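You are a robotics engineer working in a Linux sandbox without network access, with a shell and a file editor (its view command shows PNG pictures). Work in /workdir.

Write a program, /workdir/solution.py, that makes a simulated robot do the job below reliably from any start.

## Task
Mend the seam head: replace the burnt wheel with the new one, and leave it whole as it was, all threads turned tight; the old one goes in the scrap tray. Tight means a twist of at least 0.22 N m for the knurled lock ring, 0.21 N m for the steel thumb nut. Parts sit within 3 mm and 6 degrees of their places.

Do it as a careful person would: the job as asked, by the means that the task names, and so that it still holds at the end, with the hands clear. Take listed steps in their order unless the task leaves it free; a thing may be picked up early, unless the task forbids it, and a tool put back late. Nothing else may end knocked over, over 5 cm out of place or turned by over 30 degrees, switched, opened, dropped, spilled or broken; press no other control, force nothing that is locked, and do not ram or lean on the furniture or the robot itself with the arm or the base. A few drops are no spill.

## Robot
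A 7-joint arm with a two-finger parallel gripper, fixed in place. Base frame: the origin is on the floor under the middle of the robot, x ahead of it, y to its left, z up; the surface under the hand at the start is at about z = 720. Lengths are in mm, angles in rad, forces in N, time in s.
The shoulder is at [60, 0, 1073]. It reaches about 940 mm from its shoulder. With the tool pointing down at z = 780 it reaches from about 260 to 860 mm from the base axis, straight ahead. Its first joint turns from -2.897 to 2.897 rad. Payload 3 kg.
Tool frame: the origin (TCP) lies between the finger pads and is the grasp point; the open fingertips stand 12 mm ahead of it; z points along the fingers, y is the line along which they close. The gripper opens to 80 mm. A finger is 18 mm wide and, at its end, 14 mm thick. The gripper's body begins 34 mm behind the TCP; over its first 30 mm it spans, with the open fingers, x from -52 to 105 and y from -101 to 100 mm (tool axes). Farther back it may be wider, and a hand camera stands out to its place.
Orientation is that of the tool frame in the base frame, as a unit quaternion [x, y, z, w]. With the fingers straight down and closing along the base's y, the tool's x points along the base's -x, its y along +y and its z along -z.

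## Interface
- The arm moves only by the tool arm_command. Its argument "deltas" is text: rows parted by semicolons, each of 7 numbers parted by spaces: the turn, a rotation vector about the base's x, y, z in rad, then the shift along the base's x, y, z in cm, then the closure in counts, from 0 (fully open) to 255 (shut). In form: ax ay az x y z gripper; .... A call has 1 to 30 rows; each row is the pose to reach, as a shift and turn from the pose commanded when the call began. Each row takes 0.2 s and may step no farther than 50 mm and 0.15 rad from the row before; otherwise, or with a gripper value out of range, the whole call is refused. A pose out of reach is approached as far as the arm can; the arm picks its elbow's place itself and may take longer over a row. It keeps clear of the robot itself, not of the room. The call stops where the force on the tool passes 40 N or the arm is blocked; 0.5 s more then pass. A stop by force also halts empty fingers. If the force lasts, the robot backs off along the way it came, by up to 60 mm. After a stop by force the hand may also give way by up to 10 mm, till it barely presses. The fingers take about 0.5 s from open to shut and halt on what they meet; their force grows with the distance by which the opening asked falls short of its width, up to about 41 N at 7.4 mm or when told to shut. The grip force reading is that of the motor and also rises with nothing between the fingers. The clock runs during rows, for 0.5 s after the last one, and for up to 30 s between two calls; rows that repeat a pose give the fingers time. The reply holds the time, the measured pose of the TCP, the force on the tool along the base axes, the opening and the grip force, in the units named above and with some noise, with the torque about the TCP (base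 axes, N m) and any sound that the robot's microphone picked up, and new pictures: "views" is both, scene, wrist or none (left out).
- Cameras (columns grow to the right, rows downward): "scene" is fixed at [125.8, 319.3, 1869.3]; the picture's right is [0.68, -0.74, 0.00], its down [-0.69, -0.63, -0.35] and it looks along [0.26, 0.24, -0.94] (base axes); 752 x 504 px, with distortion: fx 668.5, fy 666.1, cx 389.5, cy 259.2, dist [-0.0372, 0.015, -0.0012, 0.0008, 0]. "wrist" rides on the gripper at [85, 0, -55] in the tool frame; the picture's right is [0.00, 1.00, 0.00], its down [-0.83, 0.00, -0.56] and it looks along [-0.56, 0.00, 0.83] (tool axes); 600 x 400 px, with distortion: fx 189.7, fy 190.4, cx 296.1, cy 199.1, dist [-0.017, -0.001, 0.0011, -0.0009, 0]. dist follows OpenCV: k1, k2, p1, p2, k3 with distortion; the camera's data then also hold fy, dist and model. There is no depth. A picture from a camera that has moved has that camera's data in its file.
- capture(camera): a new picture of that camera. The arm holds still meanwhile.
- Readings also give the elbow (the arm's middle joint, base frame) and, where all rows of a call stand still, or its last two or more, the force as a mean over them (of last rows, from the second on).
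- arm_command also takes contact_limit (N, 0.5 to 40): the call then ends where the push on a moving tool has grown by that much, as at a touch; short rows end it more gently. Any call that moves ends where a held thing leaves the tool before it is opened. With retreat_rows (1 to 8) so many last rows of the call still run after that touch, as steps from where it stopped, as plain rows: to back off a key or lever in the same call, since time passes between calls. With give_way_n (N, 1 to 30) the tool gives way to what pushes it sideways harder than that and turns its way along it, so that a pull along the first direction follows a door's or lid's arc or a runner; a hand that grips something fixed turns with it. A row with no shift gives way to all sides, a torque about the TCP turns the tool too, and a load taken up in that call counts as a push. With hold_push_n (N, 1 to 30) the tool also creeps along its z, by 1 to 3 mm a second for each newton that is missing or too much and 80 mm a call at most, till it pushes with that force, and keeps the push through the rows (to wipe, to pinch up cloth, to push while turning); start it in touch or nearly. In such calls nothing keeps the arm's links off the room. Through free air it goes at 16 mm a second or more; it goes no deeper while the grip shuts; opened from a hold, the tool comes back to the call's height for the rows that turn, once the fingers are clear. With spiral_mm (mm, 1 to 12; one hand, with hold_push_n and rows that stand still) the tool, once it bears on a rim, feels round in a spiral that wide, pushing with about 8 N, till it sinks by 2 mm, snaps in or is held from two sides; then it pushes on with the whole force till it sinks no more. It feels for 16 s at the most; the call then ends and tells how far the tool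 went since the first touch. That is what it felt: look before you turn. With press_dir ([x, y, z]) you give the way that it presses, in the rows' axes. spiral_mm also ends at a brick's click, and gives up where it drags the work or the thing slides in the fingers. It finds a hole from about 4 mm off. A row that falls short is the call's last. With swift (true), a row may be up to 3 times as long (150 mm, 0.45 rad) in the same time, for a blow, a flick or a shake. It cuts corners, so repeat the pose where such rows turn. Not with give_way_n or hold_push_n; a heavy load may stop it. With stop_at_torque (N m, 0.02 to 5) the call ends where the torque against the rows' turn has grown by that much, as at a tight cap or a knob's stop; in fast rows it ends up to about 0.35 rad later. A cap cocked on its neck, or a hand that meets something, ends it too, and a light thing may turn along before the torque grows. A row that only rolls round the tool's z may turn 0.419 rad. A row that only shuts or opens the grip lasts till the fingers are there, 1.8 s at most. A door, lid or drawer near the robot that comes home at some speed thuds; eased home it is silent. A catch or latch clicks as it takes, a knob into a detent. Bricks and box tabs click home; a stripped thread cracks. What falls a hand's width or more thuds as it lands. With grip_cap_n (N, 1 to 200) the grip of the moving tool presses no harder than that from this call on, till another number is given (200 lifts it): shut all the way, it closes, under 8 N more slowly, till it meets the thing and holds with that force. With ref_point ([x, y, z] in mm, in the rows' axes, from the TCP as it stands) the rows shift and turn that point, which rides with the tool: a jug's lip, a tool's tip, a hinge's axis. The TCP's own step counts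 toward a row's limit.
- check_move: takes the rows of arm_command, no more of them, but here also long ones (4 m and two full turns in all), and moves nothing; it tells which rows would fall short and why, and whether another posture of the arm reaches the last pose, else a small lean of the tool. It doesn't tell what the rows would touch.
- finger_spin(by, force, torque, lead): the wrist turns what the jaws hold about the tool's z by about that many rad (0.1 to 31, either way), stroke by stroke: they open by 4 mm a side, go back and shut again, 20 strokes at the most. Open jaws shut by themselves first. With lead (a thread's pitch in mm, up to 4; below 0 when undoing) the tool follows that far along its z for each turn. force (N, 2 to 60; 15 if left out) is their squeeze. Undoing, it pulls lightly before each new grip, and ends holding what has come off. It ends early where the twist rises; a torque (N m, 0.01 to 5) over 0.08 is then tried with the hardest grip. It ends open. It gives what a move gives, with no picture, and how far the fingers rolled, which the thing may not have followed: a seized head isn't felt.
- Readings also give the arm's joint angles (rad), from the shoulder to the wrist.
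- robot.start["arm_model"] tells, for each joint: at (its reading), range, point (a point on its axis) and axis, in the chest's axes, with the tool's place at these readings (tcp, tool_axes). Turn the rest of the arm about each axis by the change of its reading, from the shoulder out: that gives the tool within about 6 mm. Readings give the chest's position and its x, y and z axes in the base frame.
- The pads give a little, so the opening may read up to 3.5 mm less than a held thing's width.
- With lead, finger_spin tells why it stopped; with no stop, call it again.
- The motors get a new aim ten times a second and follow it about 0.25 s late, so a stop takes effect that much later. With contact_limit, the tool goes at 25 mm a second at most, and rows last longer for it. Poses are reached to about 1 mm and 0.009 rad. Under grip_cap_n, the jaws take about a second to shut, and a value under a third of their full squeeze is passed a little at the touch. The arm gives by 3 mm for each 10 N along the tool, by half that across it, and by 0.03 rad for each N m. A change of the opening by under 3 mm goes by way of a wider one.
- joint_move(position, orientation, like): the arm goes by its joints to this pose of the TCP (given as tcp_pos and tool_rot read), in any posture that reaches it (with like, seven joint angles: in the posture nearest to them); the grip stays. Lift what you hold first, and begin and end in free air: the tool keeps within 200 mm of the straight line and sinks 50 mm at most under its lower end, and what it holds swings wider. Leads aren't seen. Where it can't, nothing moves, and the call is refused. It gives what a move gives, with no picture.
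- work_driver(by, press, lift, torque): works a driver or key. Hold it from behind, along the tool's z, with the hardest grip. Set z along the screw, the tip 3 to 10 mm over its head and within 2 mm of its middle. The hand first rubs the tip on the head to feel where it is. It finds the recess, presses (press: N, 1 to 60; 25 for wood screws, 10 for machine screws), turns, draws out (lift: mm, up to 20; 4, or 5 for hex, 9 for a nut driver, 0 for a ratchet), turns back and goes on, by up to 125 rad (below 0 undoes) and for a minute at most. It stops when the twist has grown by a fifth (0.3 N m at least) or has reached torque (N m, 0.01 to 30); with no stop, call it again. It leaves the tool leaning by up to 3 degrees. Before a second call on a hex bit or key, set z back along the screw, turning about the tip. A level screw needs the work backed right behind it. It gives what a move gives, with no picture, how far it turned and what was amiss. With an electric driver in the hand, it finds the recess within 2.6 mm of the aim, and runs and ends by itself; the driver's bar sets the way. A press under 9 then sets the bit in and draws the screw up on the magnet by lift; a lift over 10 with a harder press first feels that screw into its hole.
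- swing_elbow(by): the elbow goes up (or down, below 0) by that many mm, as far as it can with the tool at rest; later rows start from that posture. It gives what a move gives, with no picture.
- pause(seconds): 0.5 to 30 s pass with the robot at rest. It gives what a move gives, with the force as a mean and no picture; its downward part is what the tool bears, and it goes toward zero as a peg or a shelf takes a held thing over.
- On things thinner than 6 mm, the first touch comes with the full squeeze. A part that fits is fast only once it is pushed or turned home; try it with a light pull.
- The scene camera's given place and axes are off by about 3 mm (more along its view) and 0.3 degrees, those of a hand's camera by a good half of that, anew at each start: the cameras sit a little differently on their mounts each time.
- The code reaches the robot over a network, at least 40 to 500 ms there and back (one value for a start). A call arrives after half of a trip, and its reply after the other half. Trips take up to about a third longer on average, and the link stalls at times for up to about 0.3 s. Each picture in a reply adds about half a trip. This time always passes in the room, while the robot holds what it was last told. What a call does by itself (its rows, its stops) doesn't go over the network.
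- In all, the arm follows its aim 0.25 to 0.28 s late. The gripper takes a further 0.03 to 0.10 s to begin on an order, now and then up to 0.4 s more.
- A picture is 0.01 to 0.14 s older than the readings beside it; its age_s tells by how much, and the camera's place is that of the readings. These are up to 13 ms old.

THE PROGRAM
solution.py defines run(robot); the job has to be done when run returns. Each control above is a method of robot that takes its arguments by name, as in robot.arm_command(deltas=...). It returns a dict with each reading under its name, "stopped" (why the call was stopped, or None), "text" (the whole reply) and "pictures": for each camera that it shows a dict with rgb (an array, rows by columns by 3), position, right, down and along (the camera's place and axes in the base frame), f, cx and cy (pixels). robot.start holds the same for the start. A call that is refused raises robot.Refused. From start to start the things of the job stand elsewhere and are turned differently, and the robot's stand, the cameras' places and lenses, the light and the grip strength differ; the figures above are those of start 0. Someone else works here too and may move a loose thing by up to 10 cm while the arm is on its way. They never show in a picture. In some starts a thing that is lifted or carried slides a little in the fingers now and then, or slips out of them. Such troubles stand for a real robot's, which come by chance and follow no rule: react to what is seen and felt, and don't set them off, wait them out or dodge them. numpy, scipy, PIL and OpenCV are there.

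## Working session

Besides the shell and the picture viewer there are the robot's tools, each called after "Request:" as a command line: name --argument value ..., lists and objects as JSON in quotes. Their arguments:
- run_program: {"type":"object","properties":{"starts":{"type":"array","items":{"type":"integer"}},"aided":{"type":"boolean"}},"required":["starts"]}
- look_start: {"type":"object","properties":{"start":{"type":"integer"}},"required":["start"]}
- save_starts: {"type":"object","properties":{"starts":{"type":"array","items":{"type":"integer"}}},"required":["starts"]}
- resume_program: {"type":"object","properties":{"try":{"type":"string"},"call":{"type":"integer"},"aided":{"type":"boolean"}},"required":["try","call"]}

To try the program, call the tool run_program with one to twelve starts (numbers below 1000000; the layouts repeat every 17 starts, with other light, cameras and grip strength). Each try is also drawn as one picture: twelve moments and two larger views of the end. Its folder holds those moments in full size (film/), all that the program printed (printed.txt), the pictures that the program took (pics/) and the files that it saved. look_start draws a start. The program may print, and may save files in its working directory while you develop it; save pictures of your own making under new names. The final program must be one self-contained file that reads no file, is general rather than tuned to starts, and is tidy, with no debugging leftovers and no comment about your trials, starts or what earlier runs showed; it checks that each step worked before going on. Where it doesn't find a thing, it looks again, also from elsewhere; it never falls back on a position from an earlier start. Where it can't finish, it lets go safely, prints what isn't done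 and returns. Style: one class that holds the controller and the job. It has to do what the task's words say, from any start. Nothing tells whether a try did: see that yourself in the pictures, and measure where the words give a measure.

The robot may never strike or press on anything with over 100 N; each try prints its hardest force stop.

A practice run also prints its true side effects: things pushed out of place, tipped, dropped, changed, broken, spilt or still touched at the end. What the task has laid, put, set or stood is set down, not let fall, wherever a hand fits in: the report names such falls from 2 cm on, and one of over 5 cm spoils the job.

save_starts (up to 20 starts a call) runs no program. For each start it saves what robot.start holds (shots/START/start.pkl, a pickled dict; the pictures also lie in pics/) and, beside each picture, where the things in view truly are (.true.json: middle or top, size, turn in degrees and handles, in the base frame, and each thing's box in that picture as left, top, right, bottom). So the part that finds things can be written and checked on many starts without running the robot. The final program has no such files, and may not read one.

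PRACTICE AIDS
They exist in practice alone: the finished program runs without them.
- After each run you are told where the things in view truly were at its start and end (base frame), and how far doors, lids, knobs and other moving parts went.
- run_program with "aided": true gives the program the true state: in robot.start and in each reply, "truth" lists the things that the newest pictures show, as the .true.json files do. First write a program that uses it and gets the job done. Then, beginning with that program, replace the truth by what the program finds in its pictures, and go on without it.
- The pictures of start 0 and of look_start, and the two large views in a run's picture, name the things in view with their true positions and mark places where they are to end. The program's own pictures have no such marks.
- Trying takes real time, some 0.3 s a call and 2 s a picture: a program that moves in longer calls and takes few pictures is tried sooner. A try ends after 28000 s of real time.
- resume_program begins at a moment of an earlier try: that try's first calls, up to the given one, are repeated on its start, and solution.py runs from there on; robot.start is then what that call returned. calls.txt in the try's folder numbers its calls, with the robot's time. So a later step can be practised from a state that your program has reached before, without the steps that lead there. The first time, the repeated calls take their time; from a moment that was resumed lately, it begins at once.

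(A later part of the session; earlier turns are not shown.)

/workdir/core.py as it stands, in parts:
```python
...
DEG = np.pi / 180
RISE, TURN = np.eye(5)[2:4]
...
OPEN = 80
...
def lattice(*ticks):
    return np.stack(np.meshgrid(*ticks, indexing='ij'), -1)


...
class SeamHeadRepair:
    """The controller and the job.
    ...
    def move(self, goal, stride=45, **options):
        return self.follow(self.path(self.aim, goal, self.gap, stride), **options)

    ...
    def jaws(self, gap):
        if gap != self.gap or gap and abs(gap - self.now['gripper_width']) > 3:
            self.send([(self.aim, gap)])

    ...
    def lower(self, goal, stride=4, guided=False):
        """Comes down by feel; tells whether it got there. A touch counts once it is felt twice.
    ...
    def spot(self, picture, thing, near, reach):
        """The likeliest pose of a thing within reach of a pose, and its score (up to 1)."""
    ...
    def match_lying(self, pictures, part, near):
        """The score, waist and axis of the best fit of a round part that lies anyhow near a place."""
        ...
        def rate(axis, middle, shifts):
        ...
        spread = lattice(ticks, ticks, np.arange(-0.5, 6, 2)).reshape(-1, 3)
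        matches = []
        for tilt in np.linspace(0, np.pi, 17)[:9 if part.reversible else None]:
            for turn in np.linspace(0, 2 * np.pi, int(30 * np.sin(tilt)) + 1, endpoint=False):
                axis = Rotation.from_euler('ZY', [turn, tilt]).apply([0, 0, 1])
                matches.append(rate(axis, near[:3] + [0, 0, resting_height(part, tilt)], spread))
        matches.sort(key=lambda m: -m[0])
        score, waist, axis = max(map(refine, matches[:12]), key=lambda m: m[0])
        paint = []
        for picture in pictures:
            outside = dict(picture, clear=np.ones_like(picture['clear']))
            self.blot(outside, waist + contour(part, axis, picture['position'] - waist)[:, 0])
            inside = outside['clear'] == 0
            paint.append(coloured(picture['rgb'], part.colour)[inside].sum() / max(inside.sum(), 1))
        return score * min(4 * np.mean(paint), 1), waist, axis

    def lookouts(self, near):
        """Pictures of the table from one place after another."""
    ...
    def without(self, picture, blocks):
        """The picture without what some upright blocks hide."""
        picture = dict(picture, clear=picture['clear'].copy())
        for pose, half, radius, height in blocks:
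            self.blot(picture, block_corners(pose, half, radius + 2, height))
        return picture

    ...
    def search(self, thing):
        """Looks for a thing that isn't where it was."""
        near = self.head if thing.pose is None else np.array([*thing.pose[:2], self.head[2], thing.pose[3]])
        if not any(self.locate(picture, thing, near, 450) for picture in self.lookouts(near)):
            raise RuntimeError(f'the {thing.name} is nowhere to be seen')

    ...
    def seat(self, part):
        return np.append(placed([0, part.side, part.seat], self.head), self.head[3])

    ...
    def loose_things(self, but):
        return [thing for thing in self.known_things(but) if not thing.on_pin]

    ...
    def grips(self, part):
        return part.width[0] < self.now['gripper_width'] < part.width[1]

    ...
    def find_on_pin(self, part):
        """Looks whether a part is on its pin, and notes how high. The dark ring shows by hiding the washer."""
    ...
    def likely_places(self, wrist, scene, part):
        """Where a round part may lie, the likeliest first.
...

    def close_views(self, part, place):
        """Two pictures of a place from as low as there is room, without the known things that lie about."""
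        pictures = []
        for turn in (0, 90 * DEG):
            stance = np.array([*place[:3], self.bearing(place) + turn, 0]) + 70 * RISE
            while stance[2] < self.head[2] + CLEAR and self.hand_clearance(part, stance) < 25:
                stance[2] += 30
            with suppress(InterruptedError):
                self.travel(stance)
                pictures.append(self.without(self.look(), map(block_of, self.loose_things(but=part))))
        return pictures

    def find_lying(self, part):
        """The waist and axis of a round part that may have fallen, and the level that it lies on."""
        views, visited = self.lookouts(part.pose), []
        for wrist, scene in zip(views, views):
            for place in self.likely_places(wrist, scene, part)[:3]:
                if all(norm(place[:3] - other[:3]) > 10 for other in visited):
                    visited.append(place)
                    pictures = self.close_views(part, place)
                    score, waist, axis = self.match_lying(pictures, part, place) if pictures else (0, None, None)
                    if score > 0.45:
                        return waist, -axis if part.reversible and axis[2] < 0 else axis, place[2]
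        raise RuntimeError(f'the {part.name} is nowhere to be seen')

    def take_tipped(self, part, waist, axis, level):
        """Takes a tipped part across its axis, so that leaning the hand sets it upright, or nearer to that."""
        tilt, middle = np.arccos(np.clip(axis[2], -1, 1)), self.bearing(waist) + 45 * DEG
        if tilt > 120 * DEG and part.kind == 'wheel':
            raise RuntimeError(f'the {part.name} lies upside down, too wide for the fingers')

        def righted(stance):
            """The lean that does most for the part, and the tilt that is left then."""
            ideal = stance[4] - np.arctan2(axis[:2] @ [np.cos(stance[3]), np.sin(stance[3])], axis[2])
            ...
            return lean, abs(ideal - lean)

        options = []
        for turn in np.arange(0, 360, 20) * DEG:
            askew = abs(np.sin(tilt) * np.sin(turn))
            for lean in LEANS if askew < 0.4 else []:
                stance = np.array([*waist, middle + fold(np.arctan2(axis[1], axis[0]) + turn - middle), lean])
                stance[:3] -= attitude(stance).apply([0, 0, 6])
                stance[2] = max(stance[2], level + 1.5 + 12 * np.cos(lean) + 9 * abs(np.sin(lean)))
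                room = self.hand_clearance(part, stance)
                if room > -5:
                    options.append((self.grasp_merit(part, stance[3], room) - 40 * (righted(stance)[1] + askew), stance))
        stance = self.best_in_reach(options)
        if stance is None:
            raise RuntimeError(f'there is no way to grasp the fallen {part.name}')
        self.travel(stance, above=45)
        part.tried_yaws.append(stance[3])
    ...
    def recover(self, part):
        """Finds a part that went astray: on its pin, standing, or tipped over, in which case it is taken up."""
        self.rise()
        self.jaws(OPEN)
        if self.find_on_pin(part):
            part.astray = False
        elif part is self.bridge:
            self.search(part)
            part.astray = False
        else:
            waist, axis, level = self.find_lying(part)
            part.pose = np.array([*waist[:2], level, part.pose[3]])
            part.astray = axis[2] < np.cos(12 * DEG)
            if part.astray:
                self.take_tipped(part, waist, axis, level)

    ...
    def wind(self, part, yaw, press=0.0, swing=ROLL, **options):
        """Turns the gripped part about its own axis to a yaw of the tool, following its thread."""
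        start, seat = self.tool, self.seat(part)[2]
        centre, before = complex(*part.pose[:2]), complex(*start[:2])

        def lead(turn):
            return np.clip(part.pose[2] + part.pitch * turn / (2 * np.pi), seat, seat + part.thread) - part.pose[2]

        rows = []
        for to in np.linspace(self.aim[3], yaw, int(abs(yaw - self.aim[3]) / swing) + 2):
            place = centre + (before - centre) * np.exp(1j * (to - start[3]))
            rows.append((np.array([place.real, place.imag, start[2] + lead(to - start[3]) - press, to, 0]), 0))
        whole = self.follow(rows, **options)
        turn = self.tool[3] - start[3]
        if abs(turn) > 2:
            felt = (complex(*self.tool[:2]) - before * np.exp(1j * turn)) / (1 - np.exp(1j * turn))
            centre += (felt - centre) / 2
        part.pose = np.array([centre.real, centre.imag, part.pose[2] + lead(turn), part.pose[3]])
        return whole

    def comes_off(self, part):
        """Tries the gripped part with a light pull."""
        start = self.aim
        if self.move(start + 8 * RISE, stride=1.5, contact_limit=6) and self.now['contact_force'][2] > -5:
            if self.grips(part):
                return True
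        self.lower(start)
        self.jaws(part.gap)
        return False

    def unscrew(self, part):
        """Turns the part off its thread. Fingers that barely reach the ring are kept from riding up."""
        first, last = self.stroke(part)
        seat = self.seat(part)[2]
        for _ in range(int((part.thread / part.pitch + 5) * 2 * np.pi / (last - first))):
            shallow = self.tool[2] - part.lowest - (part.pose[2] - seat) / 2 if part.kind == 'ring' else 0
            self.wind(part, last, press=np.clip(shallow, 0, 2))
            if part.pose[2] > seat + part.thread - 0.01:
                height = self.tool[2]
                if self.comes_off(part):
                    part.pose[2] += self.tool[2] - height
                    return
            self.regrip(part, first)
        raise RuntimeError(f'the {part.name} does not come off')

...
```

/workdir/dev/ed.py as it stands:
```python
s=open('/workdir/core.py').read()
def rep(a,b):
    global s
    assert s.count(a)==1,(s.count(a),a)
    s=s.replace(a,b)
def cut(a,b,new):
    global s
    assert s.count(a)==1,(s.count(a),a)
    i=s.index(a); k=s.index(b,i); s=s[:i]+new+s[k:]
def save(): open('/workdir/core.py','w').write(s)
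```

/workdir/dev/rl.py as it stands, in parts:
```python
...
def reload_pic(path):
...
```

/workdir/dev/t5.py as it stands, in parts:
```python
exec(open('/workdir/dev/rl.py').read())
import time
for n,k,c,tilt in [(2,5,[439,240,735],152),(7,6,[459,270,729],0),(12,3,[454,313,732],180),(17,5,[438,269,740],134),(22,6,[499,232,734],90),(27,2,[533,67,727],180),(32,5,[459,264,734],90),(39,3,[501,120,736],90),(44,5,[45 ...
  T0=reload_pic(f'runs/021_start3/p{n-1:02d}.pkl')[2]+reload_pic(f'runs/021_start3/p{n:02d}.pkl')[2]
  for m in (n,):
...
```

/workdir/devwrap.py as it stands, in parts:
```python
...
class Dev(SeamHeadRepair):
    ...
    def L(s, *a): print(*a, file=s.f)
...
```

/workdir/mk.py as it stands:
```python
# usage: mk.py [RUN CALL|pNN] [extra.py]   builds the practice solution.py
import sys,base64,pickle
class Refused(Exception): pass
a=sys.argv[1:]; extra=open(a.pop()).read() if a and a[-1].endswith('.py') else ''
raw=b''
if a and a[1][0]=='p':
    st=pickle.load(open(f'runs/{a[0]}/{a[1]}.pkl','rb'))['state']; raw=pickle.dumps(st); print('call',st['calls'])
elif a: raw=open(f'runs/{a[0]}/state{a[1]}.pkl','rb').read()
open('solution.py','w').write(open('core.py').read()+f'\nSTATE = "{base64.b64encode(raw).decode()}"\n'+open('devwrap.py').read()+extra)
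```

```bash
cd /workdir && ./ev 029_start17 "comes_off |lift|" | grep -v "pinch/close_on/jaws" | cut -c1-200; ./lg 029_start17 204 232 150
```

```text
===== knurled lock ring park call 204 t 485.3 22:35:43
 MOVED 205 steel thumb nut [397. 508. 729.] tilt 0 yaw -22.0 from [380. 608. 729.] tcp [564.1 565.2 943.1]
 MOVED 205 scrap tray [752. 429. 732.] tilt 0 yaw -84.0 from [752. 429. 724.] tcp [564.1 565.2 943.1]
218 507.2 take_off/unscrew/comes_off [565. 565.6 853.8 202.7 0.4] e [-0.2 -0.3 -6.5 0.1 0.4] F [-1.3,-0.1,0.0] Tz 0.09 w 40.0 41.8 stopped in row 5: the force on the tool
224 520.5 take_off/unscrew/comes_off [565. 565.8 852.2 203. 0.1] e [0.1 -0. -7.6 0.3 0.1] F [0.1,0.1,0.1] Tz 0.01 w 40.3 41.1 stopped in row 5: the force on the tool ch
229 531.4 take_off/unscrew/comes_off [565.6 565. 857.5 203. 0.3] e [1.4 -0.3 -2.8 0.3 0.3] F [3.0,1.7,-1.0] Tz 0.0 w 39.9 41.2 stopped in row 6: the force on the tool ch
236 545.8 take_off/unscrew/comes_off [566.2 565.7 856.1 202.1 0.1] e [0.4 0.5 -4.2 -0.5 0.1] F [7.1,5.3,-2.9] Tz -0.02 w 40.1 40.7 stopped in row 5: the force on the tool
244 561.5 take_off/unscrew/comes_off [566.7 566. 856.5 202.7 -0.1] e [0. 0.2 -3.9 0.1 -0.1] F [4.9,1.9,-2.4] Tz -0.02 w 40.3 40.9 stopped in row 6: the force on the tool 
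249 572.9 take_off/unscrew/comes_off [566.5 566. 855.3 202.7 0.1] e [0.1 0.1 -5. 0.1 0.1] F [7.9,4.3,-2.4] Tz 0.03 w 39.9 41.0 stopped in row 6: the force on the tool ch
254 584.5 take_off/unscrew/comes_off [566.5 565.8 854.3 202.5 -0.1] e [-0.3 0.1 -6. -0.2 -0.1] F [4.3,4.0,-2.0] Tz -0.01 w 40.4 40.6 stopped in row 5: the force on the to
260 597.4 take_off/unscrew/comes_off [567.2 566.4 854.4 202.8 -0.1] e [0.1 0.5 -5.8 0.2 -0.1] F [4.3,2.3,-0.8] Tz 0.04 w 40.4 41.1 stopped in row 5: the force on the tool
266 609.7 take_off/unscrew/comes_off [567.2 565.9 854.8 202.4 0.4] e [0.2 -0.2 -5.6 -0.3 0.4] F [3.5,3.3,-0.1] Tz 0.0 w 40.2 41.0 stopped in row 3: the force on the tool 
271 620.8 take_off/unscrew/comes_off [567.5 566.2 855.1 202.7 0.1] e [-0.3 -0.4 -5.2 0.1 0.1] F [3.0,3.0,-0.3] Tz 0.0 w 40.3 41.4 stopped in row 4: the force on the tool 
277 633.2 take_off/unscrew/comes_off [566.4 565.7 852.9 202.7 -0.2] e [-0.1 -0.2 -7.4 0.1 -0.2] F [4.3,3.3,-0.7] Tz 0.03 w 40.3 40.6 stopped in row 4: the force on the to
282 644.1 take_off/unscrew/comes_off [566.5 565.6 854.5 202.6 -0.2] e [0.2 -0.5 -5.8 -0. -0.2] F [4.2,4.0,-2.8] Tz 0.0 w 40.3 40.7 stopped in row 4: the force on the tool
287 655.5 take_off/unscrew/comes_off [565.3 565.7 855.1 203. -0.2] e [-0.2 0.1 -5.2 0.3 -0.2] F [2.9,-0.8,-2.1] Tz 0.03 w 40.5 40.7 stopped in row 6: the force on the too
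292 665.4 take_off/unscrew/comes_off [564.8 565.4 854.7 202.5 0.1] e [0.2 0. -5.6 -0.2 0.1] F [3.4,0.5,-1.3] Tz 0.0 w 40.1 41.1 stopped in row 3: the force on the tool ch
297 676.6 take_off/unscrew/comes_off [565.7 565.8 853.4 202.8 0.2] e [0.2 0.2 -5.8 0.2 0.2] F [4.9,1.4,-2.8] Tz -0.03 w 40.2 40.9 stopped in row 5: the force on the tool 
302 688.0 take_off/unscrew/comes_off [565.6 565.7 854.9 202.3 -0. ] e [0.1 -0.3 -5.4 -0.4 -0. ] F [5.8,2.0,-0.9] Tz 0.01 w 40.4 40.9 stopped in row 5: the force on the to
307 699.5 take_off/unscrew/comes_off [565.4 565.6 855.5 202.7 -0. ] e [-0.2 -0.3 -4.8 0.1 -0. ] F [4.5,1.3,-1.9] Tz -0.01 w 40.3 40.9 stopped in row 5: the force on the t
312 710.5 take_off/unscrew/comes_off [565.1 565.9 858.2 202.8 -0.1] e [-0.5 0.1 -2.1 0.2 -0.1] F [3.1,-2.1,-1.3] Tz -0.01 w 40.2 41.1 stopped in row 6: the force on the t
317 721.0 take_off/unscrew/wind [562.9 566.2 852.4 168.4 0.1] e [-1.9 0.4 0.1 -34.2 0.1] F [-1.8,-1.0,1.8] Tz -0.41 w 41.6 40.6 stopped in row 8: the force on the tool pa
318 722.7 take_off/unscrew/comes_off [562.8 566.3 852.4 168.1 0.1] e [-0.1 0.1 -8. -0.3 0. ] F [-0.8,0.4,-0.8] Tz -0.44 w 41.7 41.4 stopped in row 4: the force on the too
323 733.0 take_off/unscrew/comes_off [564.7 565.3 853.7 203.8 0. ] e [0.6 -0.4 -6.6 1.1 0. ] F [0.1,-1.0,0.1] Tz 0.05 w 40.2 40.7 stopped in row 5: the force on the tool 
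328 742.5 take_off/unscrew/wind [553.9 571.3 852.6 150.7 -0.2] e [-10.9 5.8 0.3 -52. -0.2] F [-2.8,-3.1,3.5] Tz -0.17 w 40.7 40.7 stopped in row 7: the force on the tool 
329 744.4 take_off/unscrew/comes_off [553.9 571.3 852.6 150.8 -0.3] e [0. 0. -8. 0.1 -0.1] F [-1.3,-3.8,0.5] Tz -0.04 w 40.6 40.8 stopped in row 5: the force on the tool 
333 752.6 take_off/unscrew/wind [570.8 565. 851.2 174.7 0.3] e [6. -0.5 -0.2 -27.9 0.3] F [-1.3,0.5,0.6] Tz -0.22 w 42.8 40.1 stopped in row 6: the force on the tool pass
334 753.8 take_off/unscrew/comes_off [570.8 565. 851.2 174.6 0.3] e [0. 0. -8. -0.1 -0. ] F [0.6,2.0,0.4] Tz -0.21 w 42.8 40.1 stopped in row 2: the force on the tool ch
338 763.2 take_off/unscrew/wind [592.7 551.1 854.3 157.4 1.2] e [27.7 -14.5 2. -45.2 1.2] F [11.0,-6.1,0.0] Tz 0.03 w 0.2 25.8 stopped in row 7: the force on the tool pas
339 764.9 take_off/unscrew/comes_off [592.4 550.8 855.7 157.6 1.2] e [-0.3 -0.3 -6.6 0.2 0. ] F [1.2,-0.7,0.4] Tz 0.04 w 0.2 26.4 stopped in row 4: the force on the tool 
344 775.7 take_off/unscrew/comes_off [565.5 566.2 858. 202.5 0.1] e [-0.5 0. -1.7 -0.2 0.1] F [1.7,-0.1,-2.5] Tz 0.02 w 42.6 40.4
345 779.2 take_off/lift [565.8 566.7 909. 202.4 0.2] e [-0.2 0.5 0.3 -0.3 0.2] F [-0.4,0.1,-0.7] Tz 0.01 w 0.0 31.8 stopped in row 10: the held thing left the tool; the c
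!!! Trying again: the knurled lock ring slipped out.
362 808.6 take_off/unscrew/wind [564.8 566.2 852.5 155.5 0.4] e [-0.2 0.1 1.3 -47.1 0.4] F [-0.1,-1.2,0.5] Tz 0.03 w 43.0 40.8 stopped in row 8: the force on the tool pas
363 810.3 take_off/unscrew/comes_off [564.7 566.2 852.5 155.3 0.4] e [-0.1 0. -8. -0.2 0. ] F [0.4,-0.3,-1.2] Tz 0.03 w 43.0 40.9 stopped in row 4: the force on the tool 
367 820.7 take_off/unscrew/wind [556.1 563.2 850.6 192.7 -0.5] e [-8.2 -2.5 -1.4 -9.9 -0.5] F [-3.7,-4.6,1.9] Tz -0.05 w 42.4 37.9 stopped in row 8: the force on the tool
368 822.2 take_off/unscrew/comes_off [551.7 562.4 851.1 192.5 -1.3] e [-4.4 -0.8 -7.5 -0.2 -0.8] F [-9.1,-3.2,1.4] Tz -0.02 w 38.9 38.7 stopped in row 3: the force on the
374 835.2 take_off/unscrew/comes_off [565.7 566.4 861. 202.7 0.6] e [3.1 -0.3 0.7 0.1 0.6] F [1.3,-1.3,-0.7] Tz 0.0 w 40.4 40.8
 HELD 375 knurled lock ring [-1.64 -0.53 12.18] tilt 1 yaw 0.0
375 838.0 take_off/lift [564.6 567.1 907.2 202.7 0.6] e [2. 0.4 -0.1 0.1 0.6] F [0.2,0.4,-2.0] Tz -0.01 w 40.4 40.8
 GRIP knurled lock ring True 0.82 [-3.16 0.21 19.58] 157.6 0.7 err [-1.37 0.26 0.98] yaw 44.7 tilt 1
 LOCATE water swivel True [564.77 366.46 721.19 0.79] err [-0.23 -0.54 1.19] yaw 0.3 tilt 0
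 LOCATE right thumb nut False [395.65 507.96 721.19 -0.39] 
 LOCATE new wheel False [468.2 422.93 721.19 1.6 ] 
386 855.0 park/set_down/jaws [485.8 308.2 740.5 135.3 1. ] e [-0.1 0.1 0. 0. 0. ] F [0.2,1.0,-0.6] Tz 0.0 w 54.4 0.0
!!! The seam head is mended.
207 487.7 take_off/jaws [564.2 565. 942.9 45. -0.3] e [-0.6 -0.3 1.7 -0.1 -0.3] F [-0.6,-0.5,0.8] Tz 0.01 w 54.0 0.1
209 489.7 take_off/travel [564.3 565. 943. 67.7 -0.2] e [-0.5 -0.3 1.8 0. -0.2] F [0.3,-0.7,-0.6] Tz -0.03 w 54.0 0.0 q [0.686,0.819,0.239,1.187,-0.19
210 490.9 take_off/travel [563.6 565.6 911.9 67.6 -0.1] e [-1.2 0.3 0.7 -0.1 -0.1] F [-0.3,0.2,-0.9] Tz 0.01 w 54.0 0.1 q [0.688,0.852,0.234,1.211,-0.
211 494.8 ake_off/feel_spindle/lower [563.4 565.7 854. 67.6 -0.2] e [-1.4 0.4 0.8 -0.1 -0.2] F [0.1,0.3,0.6] Tz 0.01 w 54.0 0.2
212 497.9 ake_off/feel_spindle/lower [563.8 565.9 847.8 67.6 -0.2] e [-1. 0.6 5.6 -0.1 -0.2] F [-0.1,-0.9,1.6] Tz -0.03 w 54.0 0.1 ST 11
213 499.1 ake_off/feel_spindle/lower [563.9 565.9 847.8 67.6 -0.2] e [-0.9 0.6 5.6 -0.1 -0.2] F [0.3,-0.7,-0.6] Tz 0.0 w 54.0 0.0 ST 2
214 500.1 take_off/feel_spindle [563.9 565.7 851.1 67.6 -0.2] e [0. -0.2 0.3 0. 0. ] F [-0.5,0.4,0.4] Tz 0.01 w 54.0 0.1
215 501.2 e_off/pinch/close_on/lower [564.5 564.8 852.6 67.4 0.3] e [-0.3 -0.5 0.4 -0.2 0.3] F [0.2,-0.3,0.2] Tz -0.02 w 54.0 0.1
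216 503.0 ke_off/pinch/close_on/jaws [565. 564.6 852.7 67.6 0.3] e [0.2 -0.7 0.5 -0.1 0.3] F [0.2,-0.5,-0.1] Tz -0.01 w 40.3 41.2
217 505.4 take_off/unscrew/wind [565.1 565.6 853.8 203. 0.5] e [-0.1 -0.3 1.5 0.3 0.5] F [1.1,-1.7,1.1] Tz 0.01 w 40.3 41.2
218 507.2 take_off/unscrew/comes_off [565. 565.6 853.8 202.7 0.4] e [-0.2 -0.3 -6.5 0.1 0.4] F [-1.3,-0.1,0.0] Tz 0.09 w 40.0 41.8 ST 5
219 508.4 ff/unscrew/comes_off/lower [565.1 565.6 853.8 202.6 0.2] e [-0.1 -0.3 1.5 -0. 0.2] F [0.3,0.6,-0.1] Tz 0.0 w 40.0 41.5 ST 1
220 509.6 ff/unscrew/comes_off/lower [565. 565.6 853.8 202.6 0.2] e [-0.2 -0.3 1.5 -0. 0.2] F [3.9,3.8,1.1] Tz -0.01 w 40.0 41.6 ST 1
221 511.6 off/unscrew/comes_off/jaws [565. 565.6 853.9 202.6 0.2] e [0. 0. 0.1 0. 0. ] F [0.5,-0.3,0.1] Tz -0.01 w 54.2 0.1
222 515.8 take_off/unscrew/regrip [565.2 564.7 851.8 67.6 0. ] e [0.4 -0.5 -0.4 -0. 0. ] F [-0.6,1.3,0.2] Tz 0.0 w 40.5 41.2
223 518.8 take_off/unscrew/wind [565.3 565.5 852.1 203. 0.1] e [0.4 -0.3 0.3 0.3 0.1] F [0.9,-1.9,0.1] Tz 0.03 w 40.3 40.9
224 520.5 take_off/unscrew/comes_off [565. 565.8 852.2 203. 0.1] e [0.1 -0. -7.6 0.3 0.1] F [0.1,0.1,0.1] Tz 0.01 w 40.3 41.1 ST 5
225 521.6 ff/unscrew/comes_off/lower [565.2 565.7 852.3 202.5 -0.1] e [0.3 -0.1 0.5 -0.2 -0.1] F [0.4,-1.0,0.4] Tz 0.01 w 40.3 41.0
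226 522.9 off/unscrew/comes_off/jaws [565.1 565.8 852.3 202.5 0. ] e [0.2 -0. 0.5 -0.2 0. ] F [0.3,-0.9,-0.5] Tz 0.03 w 54.3 0.0
227 527.0 take_off/unscrew/regrip [565.6 565.6 853.8 67.2 -0.2] e [0.6 0.4 1.6 -0.3 -0.2] F [-0.1,-0.3,0.1] Tz -0.04 w 39.9 41.4
228 529.4 take_off/unscrew/wind [565.5 565.5 853.9 202.7 0.1] e [1.3 0.2 1.6 0.1 0.1] F [2.1,1.2,0.4] Tz -0.02 w 39.9 40.7
229 531.4 take_off/unscrew/comes_off [565.6 565. 857.5 203. 0.3] e [1.4 -0.3 -2.8 0.3 0.3] F [3.0,1.7,-1.0] Tz 0.0 w 39.9 41.2 ST 6
230 532.8 ff/unscrew/comes_off/lower [565.6 565.5 855.6 202.7 0.2] e [1.4 0.2 3.3 0.1 0.2] F [2.3,1.5,-1.7] Tz -0.02 w 39.9 41.0 ST 2
231 534.4 ff/unscrew/comes_off/lower [565.6 565.7 854.9 202.7 0.3] e [1.4 0.4 2.6 0.1 0.3] F [3.1,2.2,-3.0] Tz 0.0 w 39.9 41.2 ST 2
232 535.8 ff/unscrew/comes_off/lower [565.8 565.6 855.3 202.6 -0.1] e [1.6 0.3 3. -0. -0.1] F [3.2,3.2,-1.6] Tz 0.01 w 39.9 41.2 ST 2
```

```bash
cd /workdir && cat > /tmp/e.py <<'E'
exec(open('/workdir/dev/ed.py').read())
cut("    def comes_off(self, part):","    def unscrew(",'''    def comes_off(self, part):
        """Tries the gripped part with light pulls, for as long as it follows them."""
        start, height = self.tool, -np.inf
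        while self.tool[2] > height + 0.6 and self.grips(part):
            height = self.tool[2]
            if height > start[2] + 3.5:
                return True
            self.move(self.aim + (height + 7 - self.aim[2]) * RISE, stride=1.5, contact_limit=7)
        self.lower(start)
        self.jaws(part.gap)
        return False

''')
rep('''        if abs(turn) > 2:
            felt = (complex(*self.tool[:2]) - before * np.exp(1j * turn)) / (1 - np.exp(1j * turn))
            centre += (felt - centre) / 2
        part.pose = np.array([centre.real, centre.imag, part.pose[2] + lead(turn), part.pose[3]])
        return whole
''','''        if whole and abs(turn) > 2:
            felt = (complex(*self.tool[:2]) - before * np.exp(1j * turn)) / (1 - np.exp(1j * turn))
            centre = 0.5 * centre + 0.4 * felt + 0.1 * complex(*self.seat(part)[:2])
        part.pose = np.array([centre.real, centre.imag, part.pose[2] + lead(turn), part.pose[3]])
        if abs(complex(*self.tool[:2]) - centre) > 6:
            raise InterruptedError(f'the hand was pushed off the {part.name}')
        return whole
''')
save()
E
python /tmp/e.py; cat > dev/t11.py <<'E'
exec(open('/workdir/dev/rl.py').read())
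import glob,re,inspect,textwrap
from multiprocessing import Pool
src=textwrap.dedent(inspect.getsource(SeamHeadRepair.match_lying))
src=src.replace("    paint = []\n","""    up=np.array([0,0,1.]); m=max((m for m in matches if m[2][2]>0.9999),key=lambda m:m[0])
    for step in (1,1,.5,.5): m=rate(up,m[1],step*lattice(*[[-2,-1,0,1,2]]*3).reshape(-1,3))
    return score,axis,m[0],waist,m[1]
    paint = []
""")
exec(src,core.__dict__)
jobs=[]
for f in sorted(glob.glob('runs/02[2-9]*/log.txt')):
    pics=[]
    for l in open(f):
        if 'PIC' in l: pics=(pics+[int(l.split()[1])])[-2:] if 'close_views' in l else []
        m=re.search(r'LYING (.*?) \[(.*?)\] .* err \[(.*?)\].* tilt (\d+)$',l.strip())
        if m and norm(np.array(m[3].split(),float)[:2])<8: jobs.append((f,pics,m[1],np.array(m[2].split(),float),int(m[4])))
def go(a):
    f,pics,name,near,tilt=a
    P=[reload_pic(f.replace('log.txt',f'p{n:02d}.pkl')) for n in pics]; j=P[0][0]; part=[t for t in j.things if t.name==name][0]
    sc,ax,up,w,wu=core.match_lying(j,[j.without(p[1],map(block_of,j.loose_things(part))) for p in P],part,near)
    sp=[round(float(j.spot(p[1],part,np.array([*w[:2],near[2],0]),6)[1]),2) for p in P]
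    return f"{f[5:-8]} {part.kind} true {tilt} est {np.arccos(ax[2].clip(-1,1))/DEG:.0f} free {sc:.2f} up {up:.2f} spot {sp} h {P[0][1]['position'][2]-720:.0f}"
with Pool(4) as p: print('\n'.join(p.map(go,jobs)))
E
nproc; python dev/t11.py
```

```text
2
022_start0 ring true 0 est 2 free 0.85 up 0.84 spot [0.87, 0.86] h 127
022_start12 wheel true 0 est 2 free 0.77 up 0.76 spot [0.91, 0.85] h 124
022_start6 nut true 0 est 1 free 0.83 up 0.81 spot [0.92, 0.98] h 126
024_start10 ring true 0 est 2 free 0.84 up 0.83 spot [0.8, 0.84] h 217
024_start10 flange true 0 est 0 free 0.90 up 0.90 spot [0.9, 0.96] h 130
024_start10 flange true 0 est 1 free 0.90 up 0.90 spot [0.92, 0.96] h 126
024_start13 ring true 27 est 28 free 0.69 up 0.36 spot [0.4, 0.31] h 125
024_start13 ring true 0 est 1 free 0.85 up 0.84 spot [0.85, 0.89] h 125
024_start14 wheel true 0 est 0 free 0.79 up 0.79 spot [0.9, 0.8] h 215
025_start20 wheel true 0 est 0 free 0.73 up 0.73 spot [0.9, 0.81] h 126
025_start20 wheel true 0 est 2 free 0.75 up 0.73 spot [0.91, 0.79] h 128
025_start20 nut true 180 est 176 free 0.78 up 0.58 spot [0.73, 0.72] h 128
025_start20 nut true 47 est 48 free 0.84 up 0.52 spot [0.33, 0.68] h 127
025_start20 nut true 0 est 5 free 0.81 up 0.78 spot [0.95, 0.97] h 126
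025_start21 nut true 180 est 178 free 0.79 up 0.68 spot [0.73, 0.79] h 126
025_start21 nut true 90 est 92 free 0.59 up 0.34 spot [0.43, 0.26] h 129
025_start21 nut true 47 est 43 free 0.83 up 0.52 spot [0.38, 0.67] h 126
025_start21 nut true 0 est 7 free 0.83 up 0.81 spot [0.95, 0.99] h 185
025_start25 nut true 0 est 16 free 0.82 up 0.77 spot [0.86, 0.89] h 215
025_start26 wheel true 0 est 0 free 0.68 up 0.68 spot [0.84, 0.87] h 127
026_start26 swivel true 109 est 69 free 0.58 up 0.37 spot [0.24, 0.18] h 158
026_start26 swivel true 90 est 90 free 0.57 up 0.41 spot [0.25, 0.32] h 215
026_start26 swivel true 0 est 5 free 0.82 up 0.81 spot [0.93, 0.96] h 125
028_start25 nut true 0 est 29 free 0.84 up 0.77 spot [0.89, 0.91] h 215
028_start25 nut true 0 est 25 free 0.85 up 0.79 spot [0.85, 0.94] h 216
028_start25 nut true 0 est 18 free 0.88 up 0.83 spot [0.94, 0.93] h 216
028_start25 nut true 0 est 2 free 0.84 up 0.84 spot [0.95, 0.99] h 125
```

```bash
cd /workdir && cat > /tmp/e.py <<'E'
exec(open('/workdir/dev/ed.py').read())
cut("    def find_lying(self, part):","    def take_tipped(",'''    def inspect(self, part, place):
        """The waist and axis of a round part, if a close look finds it at a place."""
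        pictures = self.close_views(part, place)
        score, waist, axis = self.match_lying(pictures, part, place) if pictures else (0, None, None)
        if score < 0.45:
            return None
        part.pose = np.append(waist[:2], place[2:])
        if part.reversible and axis[2] < 0:
            axis = -axis
        if axis[2] > 0.7 and np.mean([self.spot(picture, part, part.pose, 6)[1] for picture in pictures]) > 0.7:
            axis = RISE[:3]
        return waist, axis

    def find_lying(self, part):
        """The waist and axis of a round part that may have fallen."""
        views, visited = self.lookouts(part.pose), []
        for wrist, scene in zip(views, views):
            for place in self.likely_places(wrist, scene, part)[:3]:
                if all(norm(place[:3] - other[:3]) > 10 for other in visited):
                    visited.append(place)
                    found = self.inspect(part, place)
                    if found:
                        return found
        raise RuntimeError(f'the {part.name} is nowhere to be seen')

''')
rep("def take_tipped(self, part, waist, axis, level):","def take_tipped(self, part, waist, axis):")
rep("max(stance[2], level + 1.5 + 12","max(stance[2], part.pose[2] + 1.5 + 12")
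rep('''            waist, axis, level = self.find_lying(part)
            part.pose = np.array([*waist[:2], level, part.pose[3]])
''','''            waist, axis = self.find_lying(part)
''')
rep("self.take_tipped(part, waist, axis, level)","self.take_tipped(part, waist, axis)")
save()
E
python /tmp/e.py; cat > dev/pin.py <<'E'

_carry = Dev.carry
def _pin(s, part):
    keep = part.pose, part.on_pin; r = s.find_on_pin(part); s.L('   ONPIN', part.name, keep[1], r, (part.pose - s.seat(part))[2] if r else ''); part.pose, part.on_pin = keep
def _c(s, part, deliver):
    _carry(s, part, deliver)
    if deliver != s.scrap: s.jaws(OPEN); _pin(s, part)
Dev.carry = _c
E
python mk.py dev/pin.py; cp core.py dev/core_030.py
```

```text
(no output)
```

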